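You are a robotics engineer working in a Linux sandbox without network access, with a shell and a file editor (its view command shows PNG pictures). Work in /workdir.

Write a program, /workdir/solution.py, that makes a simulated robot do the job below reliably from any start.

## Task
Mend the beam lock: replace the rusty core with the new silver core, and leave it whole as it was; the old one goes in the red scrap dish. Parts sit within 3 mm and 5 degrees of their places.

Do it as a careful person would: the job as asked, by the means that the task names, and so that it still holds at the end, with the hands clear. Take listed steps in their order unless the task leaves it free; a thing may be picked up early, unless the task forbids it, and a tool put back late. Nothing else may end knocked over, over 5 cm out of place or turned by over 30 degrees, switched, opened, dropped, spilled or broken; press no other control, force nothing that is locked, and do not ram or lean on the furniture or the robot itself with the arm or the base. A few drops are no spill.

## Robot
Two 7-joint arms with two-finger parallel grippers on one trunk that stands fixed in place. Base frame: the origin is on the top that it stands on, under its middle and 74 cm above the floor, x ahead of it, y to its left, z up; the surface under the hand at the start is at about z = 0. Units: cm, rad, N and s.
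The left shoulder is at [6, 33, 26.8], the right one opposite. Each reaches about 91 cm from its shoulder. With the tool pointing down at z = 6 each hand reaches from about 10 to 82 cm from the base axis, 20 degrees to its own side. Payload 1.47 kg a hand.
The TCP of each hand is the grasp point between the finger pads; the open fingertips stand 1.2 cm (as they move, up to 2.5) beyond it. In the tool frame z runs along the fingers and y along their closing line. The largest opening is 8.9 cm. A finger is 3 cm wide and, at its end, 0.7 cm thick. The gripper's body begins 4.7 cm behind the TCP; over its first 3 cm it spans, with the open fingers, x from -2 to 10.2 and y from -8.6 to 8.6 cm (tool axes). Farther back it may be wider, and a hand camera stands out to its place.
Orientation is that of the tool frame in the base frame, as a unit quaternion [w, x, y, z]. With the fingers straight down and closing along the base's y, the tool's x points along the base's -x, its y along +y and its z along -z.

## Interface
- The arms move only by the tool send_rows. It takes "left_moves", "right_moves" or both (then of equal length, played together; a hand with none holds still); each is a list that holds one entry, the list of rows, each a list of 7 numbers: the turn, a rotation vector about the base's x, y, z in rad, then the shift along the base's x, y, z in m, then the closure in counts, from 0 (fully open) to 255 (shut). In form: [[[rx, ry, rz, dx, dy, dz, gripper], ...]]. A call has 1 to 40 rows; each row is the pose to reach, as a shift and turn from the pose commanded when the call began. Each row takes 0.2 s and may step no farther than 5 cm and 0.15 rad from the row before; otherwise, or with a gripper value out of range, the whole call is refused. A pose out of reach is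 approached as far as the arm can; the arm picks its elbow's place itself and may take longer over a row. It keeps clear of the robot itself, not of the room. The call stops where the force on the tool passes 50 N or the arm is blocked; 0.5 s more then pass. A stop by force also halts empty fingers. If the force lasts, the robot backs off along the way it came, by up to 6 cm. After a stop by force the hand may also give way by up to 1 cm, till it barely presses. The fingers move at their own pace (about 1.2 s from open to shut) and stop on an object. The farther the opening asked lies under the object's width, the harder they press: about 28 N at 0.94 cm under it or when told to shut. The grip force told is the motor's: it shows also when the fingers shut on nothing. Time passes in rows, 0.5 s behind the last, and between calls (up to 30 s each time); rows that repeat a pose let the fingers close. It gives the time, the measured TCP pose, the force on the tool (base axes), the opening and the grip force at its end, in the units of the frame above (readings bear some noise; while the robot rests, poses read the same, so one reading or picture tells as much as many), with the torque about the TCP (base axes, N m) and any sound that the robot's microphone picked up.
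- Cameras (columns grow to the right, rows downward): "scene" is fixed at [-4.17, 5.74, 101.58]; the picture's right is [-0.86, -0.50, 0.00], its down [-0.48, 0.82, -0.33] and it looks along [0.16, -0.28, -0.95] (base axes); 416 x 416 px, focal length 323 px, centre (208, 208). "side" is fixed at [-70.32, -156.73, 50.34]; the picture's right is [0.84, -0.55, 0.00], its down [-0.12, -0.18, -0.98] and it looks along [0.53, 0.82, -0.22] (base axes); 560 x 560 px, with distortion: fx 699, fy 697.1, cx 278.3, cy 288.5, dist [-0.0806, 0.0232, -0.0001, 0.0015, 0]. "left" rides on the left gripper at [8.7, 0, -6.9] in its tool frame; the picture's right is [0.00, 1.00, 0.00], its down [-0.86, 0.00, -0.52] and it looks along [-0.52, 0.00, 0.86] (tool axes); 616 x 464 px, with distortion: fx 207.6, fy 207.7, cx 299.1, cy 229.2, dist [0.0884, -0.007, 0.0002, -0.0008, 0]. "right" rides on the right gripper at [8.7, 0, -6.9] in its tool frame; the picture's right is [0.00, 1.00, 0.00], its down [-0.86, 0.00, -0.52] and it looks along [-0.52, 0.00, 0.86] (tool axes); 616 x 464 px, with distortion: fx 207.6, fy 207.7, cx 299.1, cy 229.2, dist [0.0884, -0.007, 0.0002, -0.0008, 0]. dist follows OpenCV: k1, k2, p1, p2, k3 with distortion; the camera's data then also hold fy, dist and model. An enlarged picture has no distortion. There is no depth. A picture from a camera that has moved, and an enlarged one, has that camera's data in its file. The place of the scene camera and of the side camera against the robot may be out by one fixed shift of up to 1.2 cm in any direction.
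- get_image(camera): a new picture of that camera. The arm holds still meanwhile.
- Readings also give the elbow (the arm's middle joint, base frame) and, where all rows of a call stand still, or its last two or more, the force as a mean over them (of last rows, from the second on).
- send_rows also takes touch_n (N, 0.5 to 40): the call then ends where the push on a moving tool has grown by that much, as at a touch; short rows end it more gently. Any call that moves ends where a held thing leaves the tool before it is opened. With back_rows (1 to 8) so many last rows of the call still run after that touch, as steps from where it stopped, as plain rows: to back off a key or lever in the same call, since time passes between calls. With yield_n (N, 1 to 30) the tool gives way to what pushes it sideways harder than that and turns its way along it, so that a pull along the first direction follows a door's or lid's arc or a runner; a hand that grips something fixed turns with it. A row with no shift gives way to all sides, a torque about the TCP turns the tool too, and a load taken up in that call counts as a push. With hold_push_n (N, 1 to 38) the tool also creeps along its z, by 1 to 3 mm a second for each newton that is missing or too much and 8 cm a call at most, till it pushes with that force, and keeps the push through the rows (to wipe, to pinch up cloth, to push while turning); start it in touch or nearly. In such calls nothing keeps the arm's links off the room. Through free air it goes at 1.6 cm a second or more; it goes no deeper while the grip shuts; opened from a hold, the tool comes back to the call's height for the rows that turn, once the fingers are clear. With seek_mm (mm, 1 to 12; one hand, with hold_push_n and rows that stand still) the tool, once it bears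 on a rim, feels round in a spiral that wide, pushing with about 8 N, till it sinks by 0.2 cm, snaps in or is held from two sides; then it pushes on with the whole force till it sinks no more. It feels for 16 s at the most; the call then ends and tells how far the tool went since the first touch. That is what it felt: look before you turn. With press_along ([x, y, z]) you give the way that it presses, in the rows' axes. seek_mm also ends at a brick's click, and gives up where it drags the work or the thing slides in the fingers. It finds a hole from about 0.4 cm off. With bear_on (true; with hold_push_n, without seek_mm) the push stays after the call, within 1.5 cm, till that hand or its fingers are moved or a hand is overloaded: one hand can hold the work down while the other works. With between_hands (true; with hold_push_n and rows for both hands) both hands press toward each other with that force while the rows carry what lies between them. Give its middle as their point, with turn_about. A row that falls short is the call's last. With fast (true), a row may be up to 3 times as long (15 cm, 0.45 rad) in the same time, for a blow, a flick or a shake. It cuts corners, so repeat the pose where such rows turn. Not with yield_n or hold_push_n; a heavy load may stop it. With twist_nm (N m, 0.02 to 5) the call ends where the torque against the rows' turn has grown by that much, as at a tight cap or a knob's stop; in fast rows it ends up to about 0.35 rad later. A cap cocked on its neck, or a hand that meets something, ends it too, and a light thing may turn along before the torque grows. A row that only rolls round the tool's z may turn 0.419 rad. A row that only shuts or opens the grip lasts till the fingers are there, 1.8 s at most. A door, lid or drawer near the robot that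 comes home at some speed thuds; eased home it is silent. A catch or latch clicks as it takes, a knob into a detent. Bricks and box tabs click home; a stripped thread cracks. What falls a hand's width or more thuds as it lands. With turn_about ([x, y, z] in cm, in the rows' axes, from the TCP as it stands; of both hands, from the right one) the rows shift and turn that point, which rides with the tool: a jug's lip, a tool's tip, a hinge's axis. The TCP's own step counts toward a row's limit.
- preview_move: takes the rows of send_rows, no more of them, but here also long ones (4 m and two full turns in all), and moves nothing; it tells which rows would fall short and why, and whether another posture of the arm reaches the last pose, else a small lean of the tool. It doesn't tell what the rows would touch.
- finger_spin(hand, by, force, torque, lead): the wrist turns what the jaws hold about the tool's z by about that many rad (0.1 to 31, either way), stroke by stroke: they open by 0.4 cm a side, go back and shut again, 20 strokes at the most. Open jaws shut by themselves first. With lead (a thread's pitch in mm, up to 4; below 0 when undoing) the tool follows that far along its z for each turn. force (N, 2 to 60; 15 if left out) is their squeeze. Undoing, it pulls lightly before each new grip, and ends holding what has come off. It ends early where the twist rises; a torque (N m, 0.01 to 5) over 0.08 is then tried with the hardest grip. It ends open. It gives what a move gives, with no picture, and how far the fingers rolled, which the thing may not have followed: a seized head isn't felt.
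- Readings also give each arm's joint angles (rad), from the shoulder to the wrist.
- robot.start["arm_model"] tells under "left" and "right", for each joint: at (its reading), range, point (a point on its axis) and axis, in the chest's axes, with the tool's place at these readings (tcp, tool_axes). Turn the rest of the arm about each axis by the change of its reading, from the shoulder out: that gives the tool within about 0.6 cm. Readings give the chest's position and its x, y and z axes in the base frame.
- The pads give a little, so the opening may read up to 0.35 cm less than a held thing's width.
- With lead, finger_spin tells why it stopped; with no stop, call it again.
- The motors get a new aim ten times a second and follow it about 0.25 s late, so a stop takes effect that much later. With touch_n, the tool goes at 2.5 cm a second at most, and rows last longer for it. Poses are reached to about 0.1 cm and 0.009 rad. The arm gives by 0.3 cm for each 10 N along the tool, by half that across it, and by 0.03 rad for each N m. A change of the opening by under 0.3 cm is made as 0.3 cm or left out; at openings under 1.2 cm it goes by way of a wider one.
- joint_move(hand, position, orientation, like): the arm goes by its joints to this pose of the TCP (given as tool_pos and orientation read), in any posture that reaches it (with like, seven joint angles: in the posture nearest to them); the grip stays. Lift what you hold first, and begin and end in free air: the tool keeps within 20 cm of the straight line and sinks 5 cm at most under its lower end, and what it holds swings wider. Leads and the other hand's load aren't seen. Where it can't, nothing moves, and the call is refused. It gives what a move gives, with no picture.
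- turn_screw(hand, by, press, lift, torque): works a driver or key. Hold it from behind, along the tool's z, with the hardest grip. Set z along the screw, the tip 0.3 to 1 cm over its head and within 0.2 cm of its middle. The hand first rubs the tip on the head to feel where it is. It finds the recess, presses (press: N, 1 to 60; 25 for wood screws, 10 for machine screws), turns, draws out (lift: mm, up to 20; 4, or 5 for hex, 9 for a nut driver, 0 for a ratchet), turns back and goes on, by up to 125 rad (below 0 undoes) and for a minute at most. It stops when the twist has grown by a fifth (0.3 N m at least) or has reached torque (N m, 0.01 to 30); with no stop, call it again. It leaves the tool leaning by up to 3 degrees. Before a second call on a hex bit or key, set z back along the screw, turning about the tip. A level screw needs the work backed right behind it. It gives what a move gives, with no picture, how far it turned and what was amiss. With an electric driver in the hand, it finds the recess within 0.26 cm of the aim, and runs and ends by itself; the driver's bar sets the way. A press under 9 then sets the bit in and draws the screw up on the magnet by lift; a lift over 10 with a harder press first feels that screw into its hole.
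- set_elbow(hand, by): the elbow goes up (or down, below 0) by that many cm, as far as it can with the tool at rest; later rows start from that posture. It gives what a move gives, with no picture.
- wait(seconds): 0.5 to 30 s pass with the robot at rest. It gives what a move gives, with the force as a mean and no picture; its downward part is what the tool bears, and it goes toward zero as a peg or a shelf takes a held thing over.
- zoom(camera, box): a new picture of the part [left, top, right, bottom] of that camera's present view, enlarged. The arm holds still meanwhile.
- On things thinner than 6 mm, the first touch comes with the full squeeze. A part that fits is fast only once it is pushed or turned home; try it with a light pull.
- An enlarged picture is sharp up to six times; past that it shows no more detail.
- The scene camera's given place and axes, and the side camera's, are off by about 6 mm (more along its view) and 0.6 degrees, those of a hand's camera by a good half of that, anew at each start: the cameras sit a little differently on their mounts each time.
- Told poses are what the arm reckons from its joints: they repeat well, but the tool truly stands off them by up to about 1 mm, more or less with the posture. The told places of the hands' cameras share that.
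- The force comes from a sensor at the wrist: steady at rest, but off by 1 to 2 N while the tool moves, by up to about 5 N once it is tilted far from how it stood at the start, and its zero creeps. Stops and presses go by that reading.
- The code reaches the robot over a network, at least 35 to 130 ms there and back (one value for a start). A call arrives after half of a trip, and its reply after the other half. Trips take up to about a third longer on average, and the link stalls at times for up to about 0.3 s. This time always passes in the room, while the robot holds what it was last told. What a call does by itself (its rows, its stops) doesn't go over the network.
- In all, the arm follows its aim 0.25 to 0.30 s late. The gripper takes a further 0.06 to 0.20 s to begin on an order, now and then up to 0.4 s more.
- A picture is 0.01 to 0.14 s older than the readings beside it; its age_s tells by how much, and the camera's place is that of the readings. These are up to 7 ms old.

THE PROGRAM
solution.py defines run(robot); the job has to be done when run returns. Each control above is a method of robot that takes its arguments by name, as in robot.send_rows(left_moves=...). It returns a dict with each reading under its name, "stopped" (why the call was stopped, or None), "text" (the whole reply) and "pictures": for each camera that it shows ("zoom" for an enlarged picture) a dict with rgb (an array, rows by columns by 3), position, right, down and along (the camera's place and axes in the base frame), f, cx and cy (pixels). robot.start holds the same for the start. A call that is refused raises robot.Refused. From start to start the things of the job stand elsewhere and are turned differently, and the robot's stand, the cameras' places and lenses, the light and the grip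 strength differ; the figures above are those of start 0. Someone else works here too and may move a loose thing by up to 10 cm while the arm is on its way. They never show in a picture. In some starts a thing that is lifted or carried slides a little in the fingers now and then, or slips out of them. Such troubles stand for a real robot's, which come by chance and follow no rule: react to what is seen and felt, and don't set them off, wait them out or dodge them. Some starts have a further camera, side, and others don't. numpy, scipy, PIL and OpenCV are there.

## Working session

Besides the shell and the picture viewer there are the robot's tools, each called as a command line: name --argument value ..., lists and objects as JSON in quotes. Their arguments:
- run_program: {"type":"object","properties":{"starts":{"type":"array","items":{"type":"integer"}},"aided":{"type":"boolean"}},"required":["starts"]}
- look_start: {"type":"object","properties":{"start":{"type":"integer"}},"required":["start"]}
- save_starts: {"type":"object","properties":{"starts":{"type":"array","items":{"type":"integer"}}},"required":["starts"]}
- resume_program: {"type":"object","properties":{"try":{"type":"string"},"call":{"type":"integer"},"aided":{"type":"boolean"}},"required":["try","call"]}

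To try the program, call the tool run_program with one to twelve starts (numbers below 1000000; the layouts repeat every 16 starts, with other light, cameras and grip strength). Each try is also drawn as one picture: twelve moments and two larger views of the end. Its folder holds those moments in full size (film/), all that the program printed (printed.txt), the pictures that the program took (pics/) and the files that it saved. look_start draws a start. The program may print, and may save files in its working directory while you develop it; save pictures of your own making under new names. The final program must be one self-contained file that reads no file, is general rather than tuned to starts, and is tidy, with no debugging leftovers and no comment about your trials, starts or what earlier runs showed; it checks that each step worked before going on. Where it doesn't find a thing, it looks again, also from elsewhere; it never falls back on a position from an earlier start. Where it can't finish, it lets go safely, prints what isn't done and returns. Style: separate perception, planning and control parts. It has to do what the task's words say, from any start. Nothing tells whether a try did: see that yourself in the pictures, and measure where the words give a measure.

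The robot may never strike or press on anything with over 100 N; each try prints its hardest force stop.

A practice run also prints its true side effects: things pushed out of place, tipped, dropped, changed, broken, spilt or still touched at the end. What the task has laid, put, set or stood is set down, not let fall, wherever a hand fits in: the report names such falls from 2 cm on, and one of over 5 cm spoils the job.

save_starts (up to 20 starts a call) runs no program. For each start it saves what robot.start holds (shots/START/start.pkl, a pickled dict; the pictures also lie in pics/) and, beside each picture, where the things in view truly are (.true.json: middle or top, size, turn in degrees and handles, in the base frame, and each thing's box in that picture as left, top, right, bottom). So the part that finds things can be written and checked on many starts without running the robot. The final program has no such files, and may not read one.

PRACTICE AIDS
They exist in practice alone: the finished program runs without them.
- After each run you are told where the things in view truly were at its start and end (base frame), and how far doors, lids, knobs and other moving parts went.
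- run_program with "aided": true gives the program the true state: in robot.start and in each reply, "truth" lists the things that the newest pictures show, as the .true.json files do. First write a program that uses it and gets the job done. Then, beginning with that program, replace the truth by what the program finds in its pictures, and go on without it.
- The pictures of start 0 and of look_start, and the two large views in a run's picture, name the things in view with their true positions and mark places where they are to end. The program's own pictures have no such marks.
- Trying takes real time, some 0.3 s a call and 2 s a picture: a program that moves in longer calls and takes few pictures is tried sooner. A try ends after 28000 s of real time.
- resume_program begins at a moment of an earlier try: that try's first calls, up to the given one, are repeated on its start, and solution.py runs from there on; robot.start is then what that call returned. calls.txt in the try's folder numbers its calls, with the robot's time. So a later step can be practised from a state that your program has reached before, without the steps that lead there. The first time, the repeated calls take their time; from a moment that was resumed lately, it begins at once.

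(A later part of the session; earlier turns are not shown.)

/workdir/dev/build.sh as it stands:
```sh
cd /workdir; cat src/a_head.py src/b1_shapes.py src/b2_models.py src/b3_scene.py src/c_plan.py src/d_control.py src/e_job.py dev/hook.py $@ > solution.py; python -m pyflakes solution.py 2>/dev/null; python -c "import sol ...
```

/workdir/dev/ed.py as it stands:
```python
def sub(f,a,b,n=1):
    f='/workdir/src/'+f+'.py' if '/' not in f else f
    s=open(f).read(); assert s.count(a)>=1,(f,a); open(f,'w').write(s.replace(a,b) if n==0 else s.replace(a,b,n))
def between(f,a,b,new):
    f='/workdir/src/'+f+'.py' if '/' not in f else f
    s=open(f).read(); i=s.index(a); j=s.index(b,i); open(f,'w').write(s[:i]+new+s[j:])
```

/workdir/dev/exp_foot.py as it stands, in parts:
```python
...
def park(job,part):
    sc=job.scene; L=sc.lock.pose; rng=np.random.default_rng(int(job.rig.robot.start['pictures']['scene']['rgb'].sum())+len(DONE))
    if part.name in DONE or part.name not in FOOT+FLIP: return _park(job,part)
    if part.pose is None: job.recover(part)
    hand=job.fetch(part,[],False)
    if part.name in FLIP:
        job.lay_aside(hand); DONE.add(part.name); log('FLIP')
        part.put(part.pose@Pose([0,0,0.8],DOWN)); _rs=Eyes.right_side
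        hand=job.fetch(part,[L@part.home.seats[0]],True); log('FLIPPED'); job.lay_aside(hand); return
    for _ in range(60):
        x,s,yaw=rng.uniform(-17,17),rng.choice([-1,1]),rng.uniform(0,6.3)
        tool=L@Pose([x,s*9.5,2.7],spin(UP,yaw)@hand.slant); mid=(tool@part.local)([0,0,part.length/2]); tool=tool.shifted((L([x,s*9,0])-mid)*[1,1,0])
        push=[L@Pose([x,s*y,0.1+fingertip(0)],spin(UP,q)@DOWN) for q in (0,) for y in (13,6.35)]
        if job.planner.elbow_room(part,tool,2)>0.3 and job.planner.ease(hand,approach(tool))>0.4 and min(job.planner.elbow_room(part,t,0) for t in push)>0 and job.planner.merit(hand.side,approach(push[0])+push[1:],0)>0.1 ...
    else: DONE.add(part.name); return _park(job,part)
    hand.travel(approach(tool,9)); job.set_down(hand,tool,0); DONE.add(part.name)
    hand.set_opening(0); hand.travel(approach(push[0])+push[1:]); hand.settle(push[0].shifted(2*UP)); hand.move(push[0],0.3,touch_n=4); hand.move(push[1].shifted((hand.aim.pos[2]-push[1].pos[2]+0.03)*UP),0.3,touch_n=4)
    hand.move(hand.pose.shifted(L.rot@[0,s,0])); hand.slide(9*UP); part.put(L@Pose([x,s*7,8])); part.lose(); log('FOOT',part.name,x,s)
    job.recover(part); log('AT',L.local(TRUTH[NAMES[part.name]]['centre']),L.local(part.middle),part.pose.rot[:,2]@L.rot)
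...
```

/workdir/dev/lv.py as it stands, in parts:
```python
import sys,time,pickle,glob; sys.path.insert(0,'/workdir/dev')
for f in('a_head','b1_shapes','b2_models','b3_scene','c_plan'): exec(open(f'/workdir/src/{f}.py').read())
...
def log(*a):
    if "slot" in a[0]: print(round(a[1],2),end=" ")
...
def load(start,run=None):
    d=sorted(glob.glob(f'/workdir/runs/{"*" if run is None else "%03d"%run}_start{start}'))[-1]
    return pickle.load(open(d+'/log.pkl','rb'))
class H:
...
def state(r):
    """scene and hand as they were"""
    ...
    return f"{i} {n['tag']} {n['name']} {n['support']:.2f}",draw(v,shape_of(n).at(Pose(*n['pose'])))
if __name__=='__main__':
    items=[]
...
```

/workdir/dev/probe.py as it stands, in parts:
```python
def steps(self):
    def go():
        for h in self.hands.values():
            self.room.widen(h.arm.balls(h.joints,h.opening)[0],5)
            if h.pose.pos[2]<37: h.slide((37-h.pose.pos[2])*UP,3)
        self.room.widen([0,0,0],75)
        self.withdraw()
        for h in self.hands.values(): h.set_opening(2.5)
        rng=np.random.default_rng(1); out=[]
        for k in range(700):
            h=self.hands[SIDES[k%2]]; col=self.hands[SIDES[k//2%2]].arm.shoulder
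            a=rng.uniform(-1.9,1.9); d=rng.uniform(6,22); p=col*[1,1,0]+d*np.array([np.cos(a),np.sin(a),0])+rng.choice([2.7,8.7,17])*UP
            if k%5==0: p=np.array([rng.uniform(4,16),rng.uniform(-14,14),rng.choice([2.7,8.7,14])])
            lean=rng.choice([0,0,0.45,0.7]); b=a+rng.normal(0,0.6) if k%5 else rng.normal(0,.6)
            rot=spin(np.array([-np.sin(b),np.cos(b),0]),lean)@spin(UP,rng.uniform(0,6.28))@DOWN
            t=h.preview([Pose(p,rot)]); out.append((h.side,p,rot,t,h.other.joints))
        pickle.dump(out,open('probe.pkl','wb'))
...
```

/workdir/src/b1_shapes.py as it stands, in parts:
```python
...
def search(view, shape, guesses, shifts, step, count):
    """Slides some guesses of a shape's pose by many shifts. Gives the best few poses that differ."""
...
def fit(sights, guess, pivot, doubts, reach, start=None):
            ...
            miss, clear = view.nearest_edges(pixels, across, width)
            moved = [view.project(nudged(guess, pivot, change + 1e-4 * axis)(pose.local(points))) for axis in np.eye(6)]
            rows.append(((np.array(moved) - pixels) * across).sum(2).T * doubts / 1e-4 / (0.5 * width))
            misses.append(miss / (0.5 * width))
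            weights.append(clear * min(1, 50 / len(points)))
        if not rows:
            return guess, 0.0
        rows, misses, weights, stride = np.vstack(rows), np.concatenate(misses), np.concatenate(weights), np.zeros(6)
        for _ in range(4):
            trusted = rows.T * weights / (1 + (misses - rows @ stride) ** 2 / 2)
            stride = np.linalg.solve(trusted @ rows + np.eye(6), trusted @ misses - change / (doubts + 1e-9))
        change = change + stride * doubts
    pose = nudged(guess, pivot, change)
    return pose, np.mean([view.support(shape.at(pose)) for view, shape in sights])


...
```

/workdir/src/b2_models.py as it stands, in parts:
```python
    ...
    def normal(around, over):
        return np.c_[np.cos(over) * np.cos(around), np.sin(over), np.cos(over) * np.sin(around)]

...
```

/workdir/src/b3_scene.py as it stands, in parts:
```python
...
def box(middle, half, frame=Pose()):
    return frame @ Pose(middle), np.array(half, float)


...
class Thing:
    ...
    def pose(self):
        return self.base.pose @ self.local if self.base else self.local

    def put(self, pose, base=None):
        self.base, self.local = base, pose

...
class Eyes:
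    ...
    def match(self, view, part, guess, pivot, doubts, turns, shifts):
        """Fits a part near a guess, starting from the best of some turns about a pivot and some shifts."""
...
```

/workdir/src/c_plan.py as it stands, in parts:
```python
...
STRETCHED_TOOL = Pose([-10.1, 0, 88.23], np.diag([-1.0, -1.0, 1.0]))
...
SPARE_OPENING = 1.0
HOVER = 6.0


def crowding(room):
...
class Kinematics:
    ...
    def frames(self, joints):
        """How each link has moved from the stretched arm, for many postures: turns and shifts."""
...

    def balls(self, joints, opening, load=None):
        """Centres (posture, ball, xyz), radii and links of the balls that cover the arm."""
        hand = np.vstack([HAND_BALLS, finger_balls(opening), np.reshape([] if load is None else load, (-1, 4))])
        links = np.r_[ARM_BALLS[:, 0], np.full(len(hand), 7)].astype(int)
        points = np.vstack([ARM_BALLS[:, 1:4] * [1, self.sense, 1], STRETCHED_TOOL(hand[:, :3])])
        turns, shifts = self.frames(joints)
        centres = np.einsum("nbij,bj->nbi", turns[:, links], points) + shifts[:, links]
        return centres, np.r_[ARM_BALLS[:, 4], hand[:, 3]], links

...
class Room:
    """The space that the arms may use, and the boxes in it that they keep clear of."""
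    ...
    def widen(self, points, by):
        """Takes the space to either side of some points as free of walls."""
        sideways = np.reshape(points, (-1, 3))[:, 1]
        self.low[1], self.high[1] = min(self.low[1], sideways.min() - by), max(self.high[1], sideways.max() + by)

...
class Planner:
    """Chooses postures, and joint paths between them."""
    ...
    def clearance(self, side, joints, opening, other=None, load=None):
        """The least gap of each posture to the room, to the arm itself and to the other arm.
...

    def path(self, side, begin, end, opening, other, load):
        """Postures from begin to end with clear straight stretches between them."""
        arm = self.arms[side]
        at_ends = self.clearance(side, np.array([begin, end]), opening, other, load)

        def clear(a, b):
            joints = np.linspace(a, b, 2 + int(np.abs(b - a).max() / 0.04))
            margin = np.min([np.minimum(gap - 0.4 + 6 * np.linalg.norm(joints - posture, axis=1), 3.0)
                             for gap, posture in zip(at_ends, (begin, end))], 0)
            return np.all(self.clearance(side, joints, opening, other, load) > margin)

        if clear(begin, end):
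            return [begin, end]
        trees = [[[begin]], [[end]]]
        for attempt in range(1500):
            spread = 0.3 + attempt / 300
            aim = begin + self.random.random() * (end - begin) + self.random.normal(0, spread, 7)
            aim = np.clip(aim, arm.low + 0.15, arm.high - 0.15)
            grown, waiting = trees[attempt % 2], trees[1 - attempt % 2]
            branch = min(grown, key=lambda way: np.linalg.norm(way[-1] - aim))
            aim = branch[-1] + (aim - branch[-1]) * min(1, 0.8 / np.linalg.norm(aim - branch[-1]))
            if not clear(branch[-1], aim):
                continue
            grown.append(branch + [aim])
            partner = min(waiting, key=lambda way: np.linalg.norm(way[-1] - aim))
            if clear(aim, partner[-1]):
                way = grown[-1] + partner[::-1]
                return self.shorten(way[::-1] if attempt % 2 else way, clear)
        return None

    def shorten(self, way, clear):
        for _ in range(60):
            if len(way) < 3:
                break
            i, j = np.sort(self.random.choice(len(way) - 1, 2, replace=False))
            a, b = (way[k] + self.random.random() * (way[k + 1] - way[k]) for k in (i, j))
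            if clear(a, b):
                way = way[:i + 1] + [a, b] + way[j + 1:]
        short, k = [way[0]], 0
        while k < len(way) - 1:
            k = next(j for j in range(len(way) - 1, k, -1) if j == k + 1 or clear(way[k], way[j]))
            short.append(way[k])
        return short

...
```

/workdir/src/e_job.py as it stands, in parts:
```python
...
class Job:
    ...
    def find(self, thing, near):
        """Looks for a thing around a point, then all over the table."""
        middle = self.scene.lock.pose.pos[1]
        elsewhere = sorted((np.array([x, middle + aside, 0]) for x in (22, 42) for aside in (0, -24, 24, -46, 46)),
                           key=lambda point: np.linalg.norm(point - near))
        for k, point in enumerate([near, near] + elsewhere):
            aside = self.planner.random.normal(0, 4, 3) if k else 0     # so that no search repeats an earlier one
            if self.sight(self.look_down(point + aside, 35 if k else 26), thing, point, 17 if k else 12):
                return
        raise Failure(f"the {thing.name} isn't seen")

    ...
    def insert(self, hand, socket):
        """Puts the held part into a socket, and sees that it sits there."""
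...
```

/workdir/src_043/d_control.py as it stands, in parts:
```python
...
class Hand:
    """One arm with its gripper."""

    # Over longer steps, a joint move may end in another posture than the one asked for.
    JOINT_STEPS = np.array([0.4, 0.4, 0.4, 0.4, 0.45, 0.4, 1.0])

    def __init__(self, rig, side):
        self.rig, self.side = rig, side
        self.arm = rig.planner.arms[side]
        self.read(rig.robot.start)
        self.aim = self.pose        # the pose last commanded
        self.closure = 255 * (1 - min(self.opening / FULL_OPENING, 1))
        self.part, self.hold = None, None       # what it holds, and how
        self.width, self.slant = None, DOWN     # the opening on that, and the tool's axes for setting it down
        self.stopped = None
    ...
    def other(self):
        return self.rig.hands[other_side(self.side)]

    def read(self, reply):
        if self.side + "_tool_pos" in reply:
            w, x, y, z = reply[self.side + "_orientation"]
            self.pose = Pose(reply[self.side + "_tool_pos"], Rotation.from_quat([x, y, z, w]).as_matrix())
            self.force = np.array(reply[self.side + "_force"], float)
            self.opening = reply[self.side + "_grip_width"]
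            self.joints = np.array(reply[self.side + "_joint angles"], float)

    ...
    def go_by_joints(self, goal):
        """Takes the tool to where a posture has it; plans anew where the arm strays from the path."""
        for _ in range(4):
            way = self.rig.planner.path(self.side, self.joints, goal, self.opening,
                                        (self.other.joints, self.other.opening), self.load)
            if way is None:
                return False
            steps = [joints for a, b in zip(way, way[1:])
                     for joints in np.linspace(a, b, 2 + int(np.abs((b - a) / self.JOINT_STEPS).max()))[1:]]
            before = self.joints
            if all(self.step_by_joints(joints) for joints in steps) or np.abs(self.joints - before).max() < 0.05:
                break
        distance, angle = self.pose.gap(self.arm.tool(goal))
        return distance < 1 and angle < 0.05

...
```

```bash
cd /workdir; for s in 6 1 2; do echo == $s; grep "FOOT\|^AT\|pick\|TROUBLE\|shoved\|width\|both\|STOP.*left the" runs/044_start$s/log.txt | head -24 | cut -c1-170; done; grep -n "TROUBLE the ring pin left" -B22 runs/044_start1/log.txt | cut -c1-190
```

```text
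== 6
   width 0.59
   width 0.23
   width 3.39
   STOP 175 send_rows stopped in row 8 (left hand): the held thing left the tool; the commanded pose is now the measured one
  TROUBLE the plate left the fingers
   width 1.48
  pick left -0.7 [ 0.74 -0.11] skew -0.91 lean -1.0 4.38 Hold.BODY
   width 3.35
  pick left 0.91 [-0.87 -1.26] skew -0.0 lean -1.0 2.22 Hold.END
   width 1.25
  both [-0.1 -0.3  0.5] [ 0.1 -0.2  0. ]
   width 3.39
   STOP 387 send_rows stopped in row 1 (right hand): the held thing left the tool; the commanded pose is now the measured one
   width 0.23
   width 0.59
== 1
   width 0.59
   width 0.25
   width 3.39
   width 1.48
  pick left 0.9 [ 1.78 -0.4 ] skew 0.0 lean -1.0 2.22 Hold.END
   width 1.23
  both [-0.6 -0.7 -0.4] [ 0.8 -0.4 -0.8]
   width 3.39
   STOP 377 send_rows stopped in row 8 (left hand): the held thing left the tool; the commanded pose is now the measured one
  TROUBLE the plate left the fingers
   width 3.39
   width 0.25
   STOP 469 joint_move stopped (left hand): the held thing left the tool; the commanded pose is now the measured one
  TROUBLE the ring pin left the fingers
  TROUBLE the ring pin isn't seen
  TROUBLE the ring pin isn't seen
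  TROUBLE the ring pin isn't seen
  TROUBLE the ring pin isn't seen
  TROUBLE the ring pin isn't seen
  TROUBLE the ring pin isn't seen
  TROUBLE the ring pin isn't seen
  TROUBLE the ring pin isn't seen
  TROUBLE the ring pin isn't seen
  TROUBLE the ring pin isn't seen
== 2
   width 0.6
   width 0.24
   width 3.39
   width 1.47
  pick left 0.89 [-0.62  1.4 ] skew -0.0 lean -1.0 2.22 Hold.END
   width 1.23
  both [-0.7 -0.7  0.1] [ 0.4 -0.1  0.5]
   width 3.39
   width 0.24
   width 0.6
157-   press [0.3 1.2 5.3] 0.97 
158-  insert plate 14 [0. 0.] 0 0.18 
159-   press [-1.   3.6 18.6] 0.85 
160-   STOP 423 send_rows stopped in row 16 (left hand): the force on the tool changed by as much as was asked; the commanded pose now lies on the row's line, as far along as the tool got
161-   touch [0.3 0.2 0.7] 0.71
162-   press [-1.7 -0.9  5.3] 0.69 
163-   press [-1.   1.1 23.8] 0.59 snap
164-   [56] locate l beam lock 0.87 err [ 0.01 -0.03] yaw 0.3 tilt 0.0/0
165-   [57] seat l plate 0.93 err [ 0.03 -0.03  0.03] yaw 0.3 tilt 0.4/0
166-  seated 0.05 0.01 snap
167-fit the ring pin
168-   by joints left None [ 1.36 -1.09 -0.51  2.91 -0.47  1.29  1.15] [ 1.24 -1.26 -1.12  2.79  2.09 -1.43 -0.61] 0.59
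169-   [58] locate l stand 0.86 err [ 0.01 -0.01] yaw -0.3 tilt 0.0/0
170-   [59] seat l ring pin 0.85 err [-0.01 -0.01 -0.  ] yaw 0.3 tilt 5.9/6
171-   closing [-0.04 -0.01 -0.07] None
172-   width 0.25
173-  pulled ring pin left [ 1.1  0.  -0.6] 
174-   [60] hold l ring pin 0.74 err [-0.04 -0.04 -0.03] yaw 0.2 tilt 2.5/3
175-   slid [ 0.   -0.01 -0.  ] [0.01 0.   0.  ]
176-   by joints left ring pin [ 1.18 -1.14 -1.11  2.77  2.15 -1.32 -0.7 ] [ 0.67 -0.82  0.09  2.82  0.04  1.17 -0.96] 0.8
177-   STOP 469 joint_move stopped (left hand): the held thing left the tool; the commanded pose is now the measured one
178-   jm stopped (left hand): the held thing left the tool; the commanded pose is now the measured one [ 0.   -0.01 -0.01  0.01 -0.   -0.01  0.01]
179:  TROUBLE the ring pin left the fingers
```

```bash
cd /workdir; sed -n '458,470p' runs/044_start1/replies.txt | sed 's/left_force.*left_grip_width/gw/; s/left_moment=[^]]*]//' | cut -c1-260
```

```text
459 send_rows t=627.7 left_tool_pos=[23.17, 42.98, 9.23] left_orientation=[0.0, 0.693, 0.721, -0.001] gw=1.68 left_grip_force=0.0 left_joint angles=[1.192, -1.114, -1.213, 2.815, 2.053, -1.246, -0.661] left joints allow a turn about the tool's z of=[2.443, -4.
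460 send_rows t=628.7 left_tool_pos=[23.27, 43.1, 9.23] left_orientation=[0.0, 0.693, 0.721, -0.001] gw=1.68 left_grip_force=0.1 left_joint angles=[1.194, -1.114, -1.216, 2.812, 2.051, -1.246, -0.665] left joints allow a turn about the tool's z of=[2.443, -4.8
461 send_rows t=629.7 left_tool_pos=[23.17, 43.01, 9.22] left_orientation=[0.0, 0.693, 0.721, -0.001] gw=1.68 left_grip_force=0.2 left_joint angles=[1.19, -1.114, -1.213, 2.817, 2.054, -1.246, -0.661] left joints allow a turn about the tool's z of=[2.443, -4.8
462 send_rows t=632.5 left_tool_pos=[23.18, 43.03, 6.16] left_orientation=[0.0, 0.693, 0.721, -0.001] gw=1.68 left_grip_force=0.1 left_joint angles=[1.222, -1.068, -1.333, 2.848, 1.948, -1.157, -0.621] left joints allow a turn about the tool's z of=[2.618, -4.
463 send_rows t=634.3 left_tool_pos=[23.18, 43.04, 6.24] left_orientation=[0.0, 0.693, 0.721, -0.001] gw=0.25 left_grip_force=24.9 left_joint angles=[1.222, -1.068, -1.332, 2.848, 1.951, -1.159, -0.623] left joints allow a turn about the tool's z of=[2.618, -4
464 send_rows t=636.6 left_tool_pos=[23.18, 43.01, 7.4] left_orientation=[0.001, 0.693, 0.721, 0.0] gw=0.25 left_grip_force=24.6 left_joint angles=[1.208, -1.091, -1.283, 2.836, 1.99, -1.196, -0.637] left joints allow a turn about the tool's z of=[2.618, -4.88
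465 send_rows t=638.2 left_tool_pos=[23.14, 43.0, 12.29] left_orientation=[0.001, 0.693, 0.721, 0.0] gw=0.25 left_grip_force=24.6 left_joint angles=[1.175, -1.136, -1.107, 2.772, 2.152, -1.321, -0.696] left joints allow a turn about the tool's z of=[2.443, -4.
466 zoom t=None 6.06 times; it has an f, cx and cy of its own=
467 joint_move t=641.5 left_tool_pos=[35.48, 47.14, 18.19] left_orientation=[0.132, 0.677, 0.686, 0.231] gw=0.25 left_grip_force=24.5 left_joint angles=[0.97, -0.962, -0.902, 2.714, 1.888, -0.962, -0.702]
468 joint_move t=642.7 left_tool_pos=[44.96, 47.84, 29.09] left_orientation=[0.209, 0.692, 0.549, 0.419] gw=0.25 left_grip_force=24.5 left_joint angles=[0.883, -0.899, -0.744, 2.663, 1.557, -0.744, -0.663]
469 joint_move t=643.6 stopped=stopped (left hand): the held thing left the tool; the commanded pose is now the measured one left_tool_pos=[45.12, 47.83, 29.18] left_orientation=[0.212, 0.693, 0.545, 0.421] gw=0.0 left_grip_force=22.8 left_joint angles=[0.86, 
470 send_rows t=645.9 left_tool_pos=[45.12, 47.83, 29.17] left_orientation=[0.211, 0.693, 0.546, 0.422] gw=7.53 left_grip_force=0.1 left_joint angles=[0.86, -0.887, -0.735, 2.669, 1.546, -0.716, -0.656] left joints allow a turn about the tool's z of=[2.269, -3
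471 send_rows t=650.4 left_tool_pos=[49.54, 48.85, 25.98] left_orientation=[0.0, -0.004, 1.0, -0.003] gw=7.53 left_grip_force=0.0 left_joint angles=[2.189, -0.73, -2.007, 1.307, 2.496, -1.492, 0.126] left joints allow a turn about the tool's z of=[3.316, -3.31
```

View /workdir/runs/044_start1/film.png

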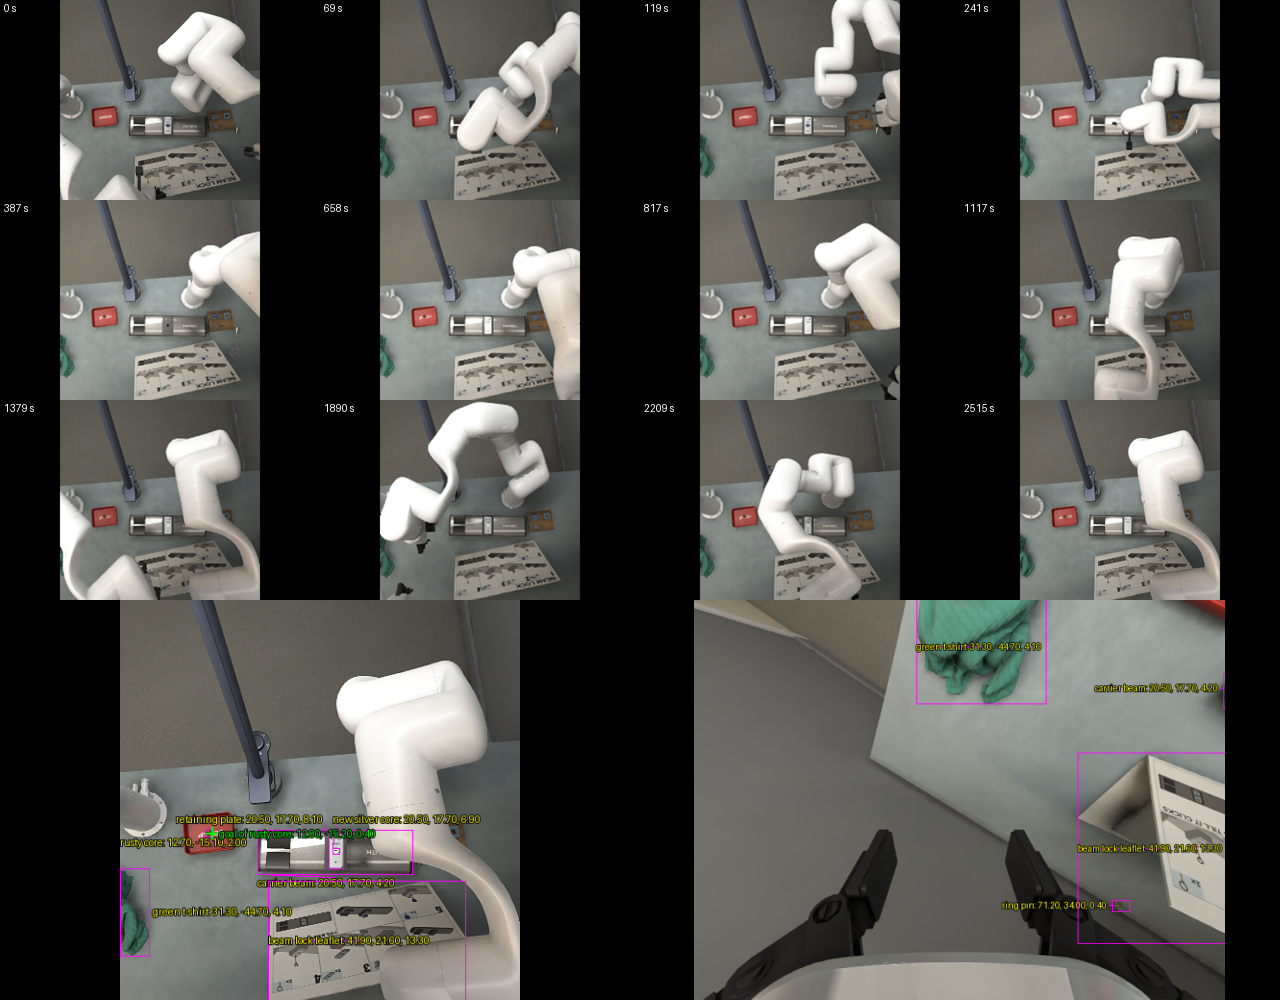

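```bash
cd /workdir; cat > dev/swing.py <<'EOF'
import glob,re,sys,ast,numpy as np
tot=0;runs=0
for d in sorted(glob.glob('/workdir/runs/'+sys.argv[1])):
    try: lines=open(d+'/replies.txt').read().split('\n')
    except: continue
    runs+=1; segs=[];cur=None; out=[]
    for l in lines:
        m=re.search(r'^(\d+) (\w+) t=([\d.]+).*?(left|right)_tool_pos=(\[.*?\]).*?_grip_width=([\d.]+).*?_grip_force=([\d.]+)',l)
        if not m: continue
        held=float(m[7])>10 and float(m[6])>0.1; p=ast.literal_eval(m[5])
        if held and (cur is None or cur['side']!=m[4]):
            cur=dict(side=m[4],w=float(m[6]),t0=float(m[3]),j=[],n=m[1]); segs.append(cur)
        if held and m[2]=='joint_move': cur['j'].append((float(m[3])-cur['t0'],*p))
        if not held and cur and cur['side']==m[4]: cur=None
    for s in segs:
        if s['j']:
            j=np.array(s['j']); out.append(f"w{s['w']:.1f} t{j[0,0]:.0f}-{j[-1,0]:.0f} x{j[:,1].min():.0f}..{j[:,1].max():.0f} z{j[:,3].max():.0f}"); tot+=1
    print(d.split('/')[-1],int(d.split('start')[1])%16,' | '.join(out))
print(tot,runs)
EOF
python dev/swing.py '03[2-6]*'; python dev/swing.py '044*'
```

```text
032_start213 5 w0.6 t6-17 x15..42 z21 | w0.2 t11-16 x20..38 z12 | w0.6 t7-17 x20..45 z33
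032_start214 6 w1.5 t6-10 x19..23 z18 | w0.6 t6-11 x14..24 z20
032_start216 8 w1.5 t16-25 x24..36 z20 | w3.4 t5-8 x25..35 z16
032_start218 10 w0.2 t7-16 x23..57 z46 | w1.5 t6-16 x13..34 z25 | w1.2 t5-13 x28..58 z46 | w1.5 t19-29 x21..34 z20 | w3.4 t8-23 x18..34 z23
032_start219 11 w0.2 t6-8 x23..26 z17 | w1.5 t16-23 x21..33 z17 | w0.2 t6-8 x24..26 z19
032_start220 12 w1.5 t11-16 x22..42 z17 | w0.6 t7-10 x18..22 z19
032_start221 13 w0.2 t6-11 x20..28 z17 | w1.5 t12-18 x10..24 z26 | w3.4 t11-21 x20..55 z40
032_start222 14 w0.6 t7-17 x16..30 z25 | w1.2 t5-15 x27..53 z41 | w0.6 t8-16 x15..32 z22
033_start224 0 w0.6 t6-8 x17..23 z18 | w1.2 t5-12 x21..31 z18 | w0.2 t14-16 x26..26 z18 | w0.6 t6-8 x21..23 z19
033_start225 1 w1.2 t5-14 x28..61 z41 | w1.5 t17-19 x20..26 z18 | w3.4 t6-13 x21..59 z35 | w0.2 t7-20 x7..51 z38
033_start226 2 w0.2 t6-11 x22..25 z17 | w1.2 t4-12 x28..36 z17 | w1.5 t14-21 x21..35 z24 | w3.4 t6-11 x21..47 z17 | w0.2 t8-10 x24..25 z18 | w0.6 t7-9 x20..21 z19
033_start227 3 w0.2 t6-7 x22..24 z17 | w3.4 t7-18 x36..42 z37
033_start228 4 w1.5 t7-14 x19..39 z25 | w1.2 t6-16 x19..59 z44
033_start229 5 w0.6 t6-16 x15..52 z38 | w0.2 t7-21 x20..50 z25 | w1.5 t13-16 x21..26 z17 | w0.2 t12-16 x24..38 z23 | w0.6 t7-11 x21..25 z20
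033_start230 6 w1.5 t7-10 x20..24 z16 | w1.5 t8-20 x15..39 z26 | w0.6 t8-17 x15..32 z19
033_start231 7 w0.2 t7-10 x21..26 z20
033_start232 8 w1.2 t5-10 x29..38 z16
033_start233 9 w0.6 t6-18 x17..35 z35 | w1.2 t4-12 x29..37 z32 | w1.5 t13-18 x15..19 z17
033_start234 10 w0.6 t5-8 x18..24 z19 | w1.5 t6-15 x13..33 z27 | w1.2 t6-18 x28..61 z53 | w3.4 t7-18 x19..59 z44 | w0.2 t7-24 x-13..48 z30 | w0.6 t8-29 x-27..46 z64
033_start235 11 w0.2 t6-7 x23..26 z18
034_start15 15 
034_start224 0 w0.6 t5-8 x17..23 z18 | w1.5 t15-20 x23..36 z17 | w0.6 t6-8 x21..23 z18
034_start228 4 w0.6 t7-17 x18..34 z27 | w1.5 t6-8 x19..26 z16 | w1.5 t11-18 x14..27 z24 | w0.6 t8-14 x14..30 z20
034_start233 9 w0.6 t6-19 x20..35 z32 | w1.2 t6-15 x25..33 z20 | w1.5 t15-23 x16..25 z18
035_start15 15 
035_start239 15 
035_start255 15 
036_start15 15 w0.2 t6-22 x22..57 z47 | w1.5 t16-23 x18..36 z28 | w0.2 t9-15 x21..32 z19
036_start239 15 w0.2 t7-16 x34..54 z44 | w3.4 t3-7 x29..34 z20 | w3.4 t5-17 x28..56 z55
77 29
044_start1 1 w0.6 t6-15 x18..47 z37 | w1.2 t7-26 x28..53 z45 | w1.5 t18-23 x20..27 z17 | w0.2 t7-8 x35..45 z29
044_start2 2 w0.6 t6-12 x17..21 z18 | w0.2 t7-12 x22..25 z17 | w1.2 t4-16 x24..42 z17 | w1.5 t18-29 x21..37 z34 | w0.2 t7-12 x23..25 z18 | w0.6 t8-12 x20..22 z20
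044_start6 6 w0.6 t7-16 x16..36 z27 | w0.2 t9-21 x24..32 z17 | w1.5 t7-13 x18..24 z20 | w0.6 t8-24 x15..40 z31
14 3
```

```bash
cd /workdir; cat > /tmp/e5.py <<'EOF'
import sys; sys.path.insert(0,'/workdir/dev')
from ed import *
between('c_plan',"    def path(self, side","    def shorten(",'''    def path(self, side, begin, end, opening, other, load, leash):
        """Postures from begin to end with clear straight stretches between them.

        The tool keeps to the box between its two ends, widened by the leash."""
        arm, ends = self.arms[side], np.array([begin, end])
        at_ends = self.clearance(side, ends, opening, other, load)
        low, high = arm.tcp(ends).min(0) - leash * np.array([0.5, 1.5, 1]), arm.tcp(ends).max(0) + leash * np.array([1, 1.5, 1])

        def clear(a, b):
            joints = np.linspace(a, b, 2 + int(np.abs(b - a).max() / 0.04))
            places = arm.tcp(joints)
            margin = np.min([np.minimum(gap - 0.4 + 6 * np.linalg.norm(joints - posture, axis=1), 3.0)
                             for gap, posture in zip(at_ends, ends)], 0)
            return (np.all((low < places) & (places < high))
                    and np.all(self.clearance(side, joints, opening, other, load) > margin))

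        def grow(tree, toward):
            branch = min(tree, key=lambda way: np.linalg.norm(way[-1] - toward))
            aim = branch[-1] + (toward - branch[-1]) * min(1, 0.8 / np.linalg.norm(toward - branch[-1]))
            aim = arm.draw_in(aim, low + 2, high - 2)
            if np.linalg.norm(aim - branch[-1]) > 0.05 and clear(branch[-1], aim):
                tree.append(branch + [aim])
                return aim

        if clear(begin, end):
            return [begin, end]
        trees = [[[begin]], [[end]]]
        for attempt in range(TRIES):
            grown, waiting = trees[attempt % 2], trees[1 - attempt % 2]
            spread = 0.3 + attempt / 300
            aim = grow(grown, begin + self.random.random() * (end - begin) + self.random.normal(0, spread, 7))
            for _ in range(0 if aim is None else 4):
                partner = min(waiting, key=lambda way: np.linalg.norm(way[-1] - aim))
                if clear(aim, partner[-1]):
                    way = grown[-1] + partner[::-1]
                    return self.shorten(way[::-1] if attempt % 2 else way, clear)
                if grow(waiting, aim) is None:
                    break
        return None

''')
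sub('c_plan','''    def balls(self, joints, opening, load=None):''','''    def tcp(self, joints):
        turns, shifts = self.frames(joints)
        return turns[:, 7] @ STRETCHED_TOOL.pos + shifts[:, 7]

    def draw_in(self, joints, low, high):
        """A posture near a given one, well within the joints' ranges, that has the TCP in a box."""
        for _ in range(5):
            joints = np.clip(joints, self.low + 0.15, self.high - 0.15)
            place, *moved = self.tcp(np.vstack([joints, joints + 1e-4 * np.eye(7)]))
            off = np.clip(place, low, high) - place
            if np.abs(off).max() < 0.5:
                break
            joints = joints + np.linalg.pinv((moved - place).T[off != 0] / 1e-4) @ off[off != 0]
        return np.clip(joints, self.low + 0.15, self.high - 0.15)

    def balls(self, joints, opening, load=None):''')
sub('c_plan',"HOVER = 6.0\n","HOVER = 6.0\nTRIES = 600\n")
EOF
python /tmp/e5.py
cat > dev/leash.py <<'EOF'
import sys,re; sys.path.insert(0,'/workdir/dev')
from lv import *
start=pickle.load(open(sorted(glob.glob('/workdir/shots/*/start.pkl'))[0],'rb'))
cases=[]
for d in sorted(glob.glob('/workdir/runs/03[2-6]*')+glob.glob('/workdir/runs/044*')):
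    try: L=pickle.load(open(d+'/log.pkl','rb'))
    except Exception: continue
    k=0
    for l in open(d+'/log.txt'):
        m=re.match(r'\s+\[(\d+)\]',l)
        if m: k=int(m[1])
        m=re.match(r'\s+by joints (\w+) ([a-z ]+) \[(.*?)\] \[(.*?)\]',l)
        if m:
            r=dict(L[k]); r.pop('png'); cases.append((d.split('/')[-1],m[1],m[2],np.array(m[3].split(),float),np.array(m[4].split(),float),r))
def setup(c):
    sc,_,by=state(c[5]); p=by[c[2]]; p.put(None); room=Room(sc); room.widen(sc.lock.pose.pos,60)
    for h in (by['left'],by['right']): room.widen(h.pose.pos,5)
    return Planner(start,room),[[0,0,z,1.0] for z in (2,4,5)]
def top(pl,side,way):
    P=np.vstack([pl.arms[side].tcp(np.linspace(a,b,20)) for a,b in zip(way,way[1:])]); return P
if __name__=='__main__':
  n=0
  for c in cases:
    pl,load=setup(c); side=c[1]; E=pl.arms[side].tcp(np.array(c[3:5]))
    P=top(pl,side,c[3:5])
    if P[:,2].max()<E[:,2].max()+12 and P[:,0].max()<E[:,0].max()+12: continue
    out=[]
    for leash in (8,14):
        t0=time.time(); w=pl.path(side,c[3],c[4],0.5,None,load,leash)
        out.append(f"{'-' if w is None else '%.1f'%sum(np.abs(b-a).max() for a,b in zip(w,w[1:]))} {time.time()-t0:.1f}s")
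    print(c[0],side[0],c[2],E.round(0).tolist(),(c[4]-c[3]).round(1),' | '.join(out),flush=True)
EOF
cd dev; timeout 570 python leash.py
```

```text
032_start213 l key [[21.0, 15.0, 18.0], [15.0, 46.0, 12.0]] [ 0.4  1.6 -2.7 -0.  -2.8 -2.2  0.6] 4.9 1.1s | 3.0 0.5s
032_start213 l key [[15.0, 46.0, 12.0], [21.0, 15.0, 18.0]] [-0.2  0.   1.4 -0.  -1.9  2.4  3.3] - 1.9s | 4.3 0.5s
032_start213 l key [[15.0, 46.0, 12.0], [21.0, 15.0, 19.0]] [ 0.4  0.1  0.9  0.  -2.4  2.3  3.7] - 1.9s | 5.3 0.7s
032_start216 l new core [[25.0, 5.0, 20.0], [25.0, -13.0, 17.0]] [-1.  -0.8  1.8 -1.   1.5  2.2  5.2] 5.2 0.1s | 5.2 0.4s
032_start218 l ring pin [[25.0, 17.0, 17.0], [23.0, 46.0, 12.0]] [-1.2 -1.8  0.9  0.2  4.6  0.2  1.1] - 1.8s | 4.6 0.3s
032_start218 r rusty core [[22.0, 17.0, 16.0], [13.0, -17.0, 13.0]] [ 1.  -1.2 -0.6  0.8  2.2 -2.1 -0.7] 2.2 0.1s | 2.3 0.1s
032_start218 r rusty core [[18.0, 23.0, 25.0], [13.0, -16.0, 13.0]] [ 1.1  0.9 -1.8  0.6 -3.1 -1.7  3.6] 3.7 0.3s | 3.8 0.3s
032_start218 l plate [[18.0, 17.0, 19.0], [22.0, 17.0, 16.0]] [ 0.3 -0.9  0.5  0.2  1.9 -3.   1.1] - 2.2s | 3.0 0.2s
032_start219 r new core [[28.0, -4.0, 20.0], [21.0, -24.0, 17.0]] [-0.6 -2.2  1.4 -0.1  1.  -3.  -1.5] 3.5 0.9s | 3.0 0.5s
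032_start220 r new core [[28.0, -5.0, 20.0], [22.0, -25.0, 17.0]] [-0.9 -2.   1.4 -0.1  1.  -2.8  1.4] 2.8 0.2s | 2.8 0.2s
032_start221 l plate [[20.0, 17.0, 16.0], [20.0, 18.0, 16.0]] [-0.5 -2.4  1.2 -0.2  1.5 -3.  -1.2] - 1.6s | 4.3 0.5s
032_start222 l key [[16.0, -4.0, 18.0], [16.0, 23.0, 12.0]] [-0.3 -0.3 -0.   0.4  3.  -1.8  2.9] 3.2 0.1s | 3.2 0.1s
032_start222 l key [[16.0, -13.0, 25.0], [16.0, 23.0, 12.0]] [ 1.3  1.  -2.2  0.3 -3.3 -1.4  0.9] 3.4 0.3s | 3.4 0.3s
032_start222 l new core [[19.0, 36.0, 9.0], [28.0, 2.0, 16.0]] [ 2.2  1.2 -1.6  0.1 -4.  -0.4 -2.6] 5.0 1.1s | 5.4 2.2s
032_start222 l key [[17.0, 23.0, 13.0], [16.0, -4.0, 19.0]] [-0.9 -1.1  1.9 -0.4  2.4  2.  -1.4] 2.9 0.4s | 2.6 0.4s
033_start225 l ring pin [[23.0, 44.0, 12.0], [23.0, 17.0, 18.0]] [-0.3  0.1  1.2  0.1 -2.3  2.3 -3. ] - 2.0s | 4.2 0.5s
033_start227 l plate [[23.0, -14.0, 16.0], [36.0, 18.0, 12.0]] [ 0.5  0.4 -1.6  0.2 -2.4 -2.   1.6] 2.6 0.4s | 3.0 0.5s
033_start227 l plate [[39.0, -20.0, 28.0], [36.0, 18.0, 12.0]] [-2.7 -0.9  1.9  0.1 -1.2 -1.1  0.6] 2.8 0.3s | 2.9 0.5s
033_start228 r rusty core [[14.0, -3.0, 16.0], [19.0, -36.0, 13.0]] [-1.2 -0.1 -0.3  0.1  3.  -1.8 -3. ] 4.3 0.4s | 3.2 0.3s
033_start229 l key [[21.0, 15.0, 18.0], [15.0, 46.0, 12.0]] [ 0.4  1.7 -2.7 -0.  -2.8 -2.2  0.6] 4.9 1.0s | 3.0 0.5s
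033_start229 l ring pin [[24.0, 15.0, 18.0], [20.0, 46.0, 12.0]] [-0.2  1.6 -1.9 -0.1 -2.1 -2.2  0.3] 4.3 0.3s | 3.8 0.3s
033_start229 l ring pin [[24.0, 15.0, 18.0], [23.0, 15.0, 18.0]] [-1.3 -0.6  1.1  0.4 -2.6  2.   2.6] 3.1 0.1s | 2.6 0.1s
033_start230 r new core [[20.0, -33.0, 12.0], [15.0, -5.0, 17.0]] [-1.  -1.1  2.6 -0.1  2.7  1.8  4. ] 4.0 0.6s | 4.8 0.4s
033_start230 l key [[19.0, 25.0, 13.0], [14.0, -4.0, 19.0]] [-1.5 -1.   2.7 -0.4  2.7  1.9  4.8] 4.8 0.6s | 4.8 0.4s
033_start233 l key [[17.0, -5.0, 18.0], [20.0, 22.0, 12.0]] [ 1.7 -0.3 -1.9  0.4  2.1 -2.  -2.2] 2.4 0.1s | 2.9 0.1s
033_start233 r new core [[19.0, 37.0, 9.0], [29.0, -1.0, 16.0]] [ 1.  -2.2 -2.7  1.9  1.3 -1.   0.7] 2.8 0.5s | 3.0 0.4s
033_start234 r rusty core [[22.0, 17.0, 16.0], [13.0, -17.0, 13.0]] [ 1.  -1.2 -0.6  0.8  2.2 -2.1 -0.7] 2.2 0.1s | 2.3 0.1s
033_start234 r rusty core [[19.0, 22.0, 26.0], [13.0, -17.0, 13.0]] [ 1.   0.9 -1.8  0.6 -2.9 -1.7  3.5] 3.5 0.2s | 3.9 0.3s
033_start234 l ring pin [[23.0, 46.0, 12.0], [25.0, 16.0, 18.0]] [-0.4  0.3  1.3  0.  -2.2  2.3  3.1] - 1.9s | 3.5 0.4s
033_start234 l key [[18.0, 45.0, 13.0], [22.0, 17.0, 18.0]] [ 0.5  0.   0.6  0.  -2.6  2.4 -2.7] - 1.9s | 3.6 0.3s
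034_start228 l key [[14.0, -3.0, 18.0], [19.0, 25.0, 12.0]] [ 0.7 -0.1 -1.3  0.3  2.5 -1.8  2.9] 3.1 0.1s | 3.0 0.3s
034_start228 l key [[19.0, -11.0, 27.0], [18.0, 26.0, 12.0]] [ 2.1  1.  -3.1  0.3 -3.8 -1.4  1. ] 3.8 0.2s | 3.9 0.3s
034_start228 l key [[18.0, 26.0, 12.0], [13.0, -3.0, 18.0]] [-0.1 -1.4  1.4 -0.4  2.   2.1 -0.8] 2.3 0.4s | 2.2 0.5s
034_start233 l key [[17.0, -5.0, 18.0], [20.0, 22.0, 12.0]] [ 1.7 -0.3 -1.9  0.4  2.1 -2.  -2.2] 2.4 0.1s | 2.9 0.1s
034_start233 l key [[24.0, -12.0, 32.0], [20.0, 22.0, 12.0]] [ 1.7  1.3 -2.6  0.3 -3.5 -1.4  2.8] 3.7 0.3s | 3.7 0.5s
034_start233 l new core [[19.0, 39.0, 9.0], [28.0, 1.0, 16.0]] [-0.3 -1.1  1.8 -0.   3.4  1.  -0.6] 3.8 1.0s | 4.0 0.8s
036_start15 l ring pin [[21.0, 7.0, 17.0], [22.0, 34.0, 12.0]] [ 1.6  0.6 -1.9  0.2  1.5 -2.6 -2.5] 3.2 0.2s | 2.9 0.2s
036_start15 l ring pin [[30.0, 2.0, 47.0], [22.0, 34.0, 12.0]] [ 0.4  0.7 -0.9  0.1  1.4 -1.6 -2.2] 2.2 0.1s | 2.2 0.1s
036_start15 l ring pin [[30.0, 2.0, 47.0], [22.0, 34.0, 12.0]] [ 1.6  1.9 -2.7  0.2 -4.  -1.7 -3.6] 4.4 0.3s | 4.2 0.5s
036_start15 l ring pin [[22.0, 34.0, 12.0], [21.0, 7.0, 18.0]] [ 0.3 -1.6  1.4 -0.2  1.8  2.2 -0.4] 3.1 0.5s | 2.6 0.4s
036_start239 l ring pin [[21.0, 7.0, 18.0], [22.0, 34.0, 12.0]] [ 1.4  0.4 -1.9  0.2  1.6 -2.4 -2.6] 3.1 0.3s | 2.9 0.2s
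036_start239 l ring pin [[34.0, 4.0, 44.0], [22.0, 34.0, 12.0]] [ 1.4  1.8 -2.6  0.1 -4.  -1.5 -3.6] 4.2 0.3s | 4.2 0.6s
036_start239 r plate [[28.0, 2.0, 13.0], [28.0, -2.0, 18.0]] [ 2.8 -1.2 -3.   0.1 -0.1 -0.3 -0.1] 3.1 0.1s | 3.0 0.2s
044_start1 l key [[21.0, 18.0, 18.0], [18.0, 43.0, 12.0]] [ 0.   0.4 -1.2 -0.1  2.2 -2.2 -0.2] - 1.7s | 3.5 0.5s
044_start1 l ring pin [[23.0, 43.0, 12.0], [23.0, 17.0, 18.0]] [-0.5  0.3  1.2  0.  -2.1  2.5 -0.3] - 1.8s | 3.3 0.3s
044_start6 l key [[15.0, -4.0, 18.0], [19.0, 25.0, 12.0]] [ 0.6 -0.3 -1.1  0.4  2.6 -1.8 -3.2] 3.2 0.1s | 3.2 0.2s
044_start6 l ring pin [[17.0, -5.0, 18.0], [24.0, 24.0, 12.0]] [ 0.8  1.1 -2.1  0.3 -2.3 -2.1 -5.2] 5.2 0.3s | 5.2 0.6s
044_start6 l key [[19.0, 25.0, 12.0], [15.0, -4.0, 18.0]] [-1.5 -1.   2.8 -0.4  2.7  2.   4.9] 4.9 0.7s | 4.9 0.5s
```

```bash
cd /workdir; cat > /tmp/e6.py <<'EOF'
import sys; sys.path.insert(0,'/workdir/dev')
from ed import *
sub('c_plan',"TRIES = 600\n","")
sub('c_plan',"range(TRIES)","range(700)")
between('d_control',"        for _ in range(4):\n            way = self.rig.planner.path","            if way is None:",'''        for _ in range(4):
            ways = (self.rig.planner.path(self.side, self.joints, goal, self.opening,
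                                          (self.other.joints, self.other.opening), self.load, leash)
                    for leash in (self.LEASHES if self.part else self.LEASHES[-1:]))
            way = next(filter(None, ways), None)
''')
sub('d_control','''0.45, 0.4, 1.0])
''','''0.45, 0.4, 1.0])
    LEASHES = (8, 12, 18, 100)      # a held part is kept low and near, as far as that can be done
''')
sub('e_job',"for x in (22, 42) for aside in","for x in (22, 42, 60) for aside in")
sub('e_job',"key=lambda point: np.linalg.norm(point - near))","key=lambda point: np.linalg.norm(point - near) + point[0] / 2)")
sub('/workdir/dev/exp_foot.py',"for q in (0,) for y in (13,6.35)]","for q in (rng.choice([-1,1])*np.pi/2,) for y in (14,rng.uniform(7.9,8.6))]")
sub('/workdir/dev/exp_foot.py',"else: DONE.add(part.name); return","else: DONE.add(part.name); log('NOFOOT'); return")
sub('/workdir/dev/exp_foot.py',"x,s,yaw=rng.uniform(-17,17)","x,s,yaw=rng.uniform(-18,9)")
EOF
python /tmp/e6.py; sh dev/build.sh dev/exp_foot.py
```

```text
(no output)
```

run_program --starts '[6,9]' --aided true

```text
start 6: the program ran to its end; ended at 807 s after 566 calls; force stops 0; side effects: none; picture: runs/045_start6/film.png
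truly, at the start (base frame, cm): carrier beam middle [14.5, -4.4, 4.2], turned -96.0 degrees; new silver core middle [28.3, 28.3, 0.8], turned -41.0 degrees; retaining plate middle [14.5, -4.4, 8.1], turned -96.0 degrees; ring pin middle [17.3, -4.7, 8.5], turned -96.0 degrees; blue key middle [14.5, -4.4, 8.8], turned -96.0 degrees; scrap dish top [18.4, -35.0, 0.4], turned -100.0 degrees; beam lock leaflet middle [42.6, -7.1, 13.3], turned -93.0 degrees; core stand middle [21.4, 27.9, 1.2], turned -99.0 degrees; red scrap dish middle [18.4, -35.0, 1.5], turned -100.0 degrees
truly, at the end (base frame, cm): carrier beam middle [14.5, -4.3, 4.2], turned -96.0 degrees; new silver core middle [14.5, -4.3, 6.9], turned -96.0 degrees; retaining plate middle [14.5, -4.3, 8.1], turned -95.0 degrees; ring pin middle [17.3, -4.6, 8.5], turned -95.0 degrees; blue key middle [14.5, -4.4, 8.8], turned -94.0 degrees; rusty core middle [19.7, -33.4, 2.0], turned 164.0 degrees; scrap dish top [18.4, -35.0, 0.4], turned -100.0 degrees; beam lock leaflet middle [42.6, -7.1, 13.3], turned -93.0 degrees
The new core is in the lock, the lock is whole again, and the rusty core is in the scrap dish.
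  TROUBLE the ring pin left the fingers
  TROUBLE the plate is not where it was
 cpu 99

start 9: the program ran to its end; ended at 2752 s after 1789 calls; force stops 0; side effects: none; picture: runs/045_start9/film.png
truly, at the start (base frame, cm): carrier beam middle [16.5, -4.7, 4.2], turned -90.0 degrees; new silver core middle [18.1, 36.3, 0.9], turned -94.0 degrees; retaining plate middle [16.5, -4.7, 8.1], turned -90.0 degrees; blue key middle [16.5, -4.7, 8.8], turned -90.0 degrees; scrap dish top [20.6, -33.5, 0.4], turned -96.0 degrees; beam lock leaflet middle [41.4, 1.0, 13.3], turned -91.0 degrees; red scrap dish middle [20.6, -33.5, 1.5], turned -96.0 degrees; core stand middle [20.4, 26.1, 1.2], turned -70.0 degrees
truly, at the end (base frame, cm): carrier beam middle [16.0, -5.3, 4.2], turned -88.0 degrees; new silver core middle [16.0, -5.3, 6.9], turned 93.0 degrees; retaining plate middle [16.0, -5.3, 8.1], turned -88.0 degrees; ring pin middle [18.8, -5.2, 8.5], turned 94.0 degrees; blue key middle [16.0, -5.2, 8.8], turned -87.0 degrees; rusty core middle [21.9, -31.5, 2.0], turned -5.0 degrees; scrap dish top [20.6, -33.5, 0.4], turned -96.0 degrees
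The new core is in the lock, the lock is whole again, and the rusty core is in the scrap dish.
  TROUBLE the ring pin is not where it was
  TROUBLE the ring pin left the fingers
  TROUBLE the ring pin left the fingers
  TROUBLE the ring pin isn't seen
  TROUBLE the ring pin isn't seen
  TROUBLE the ring pin isn't seen
  TROUBLE the ring pin isn't seen
  TROUBLE the ring pin isn't seen
  TROUBLE the ring pin isn't seen
  TROUBLE the ring pin is not where it was
 cpu 809
```

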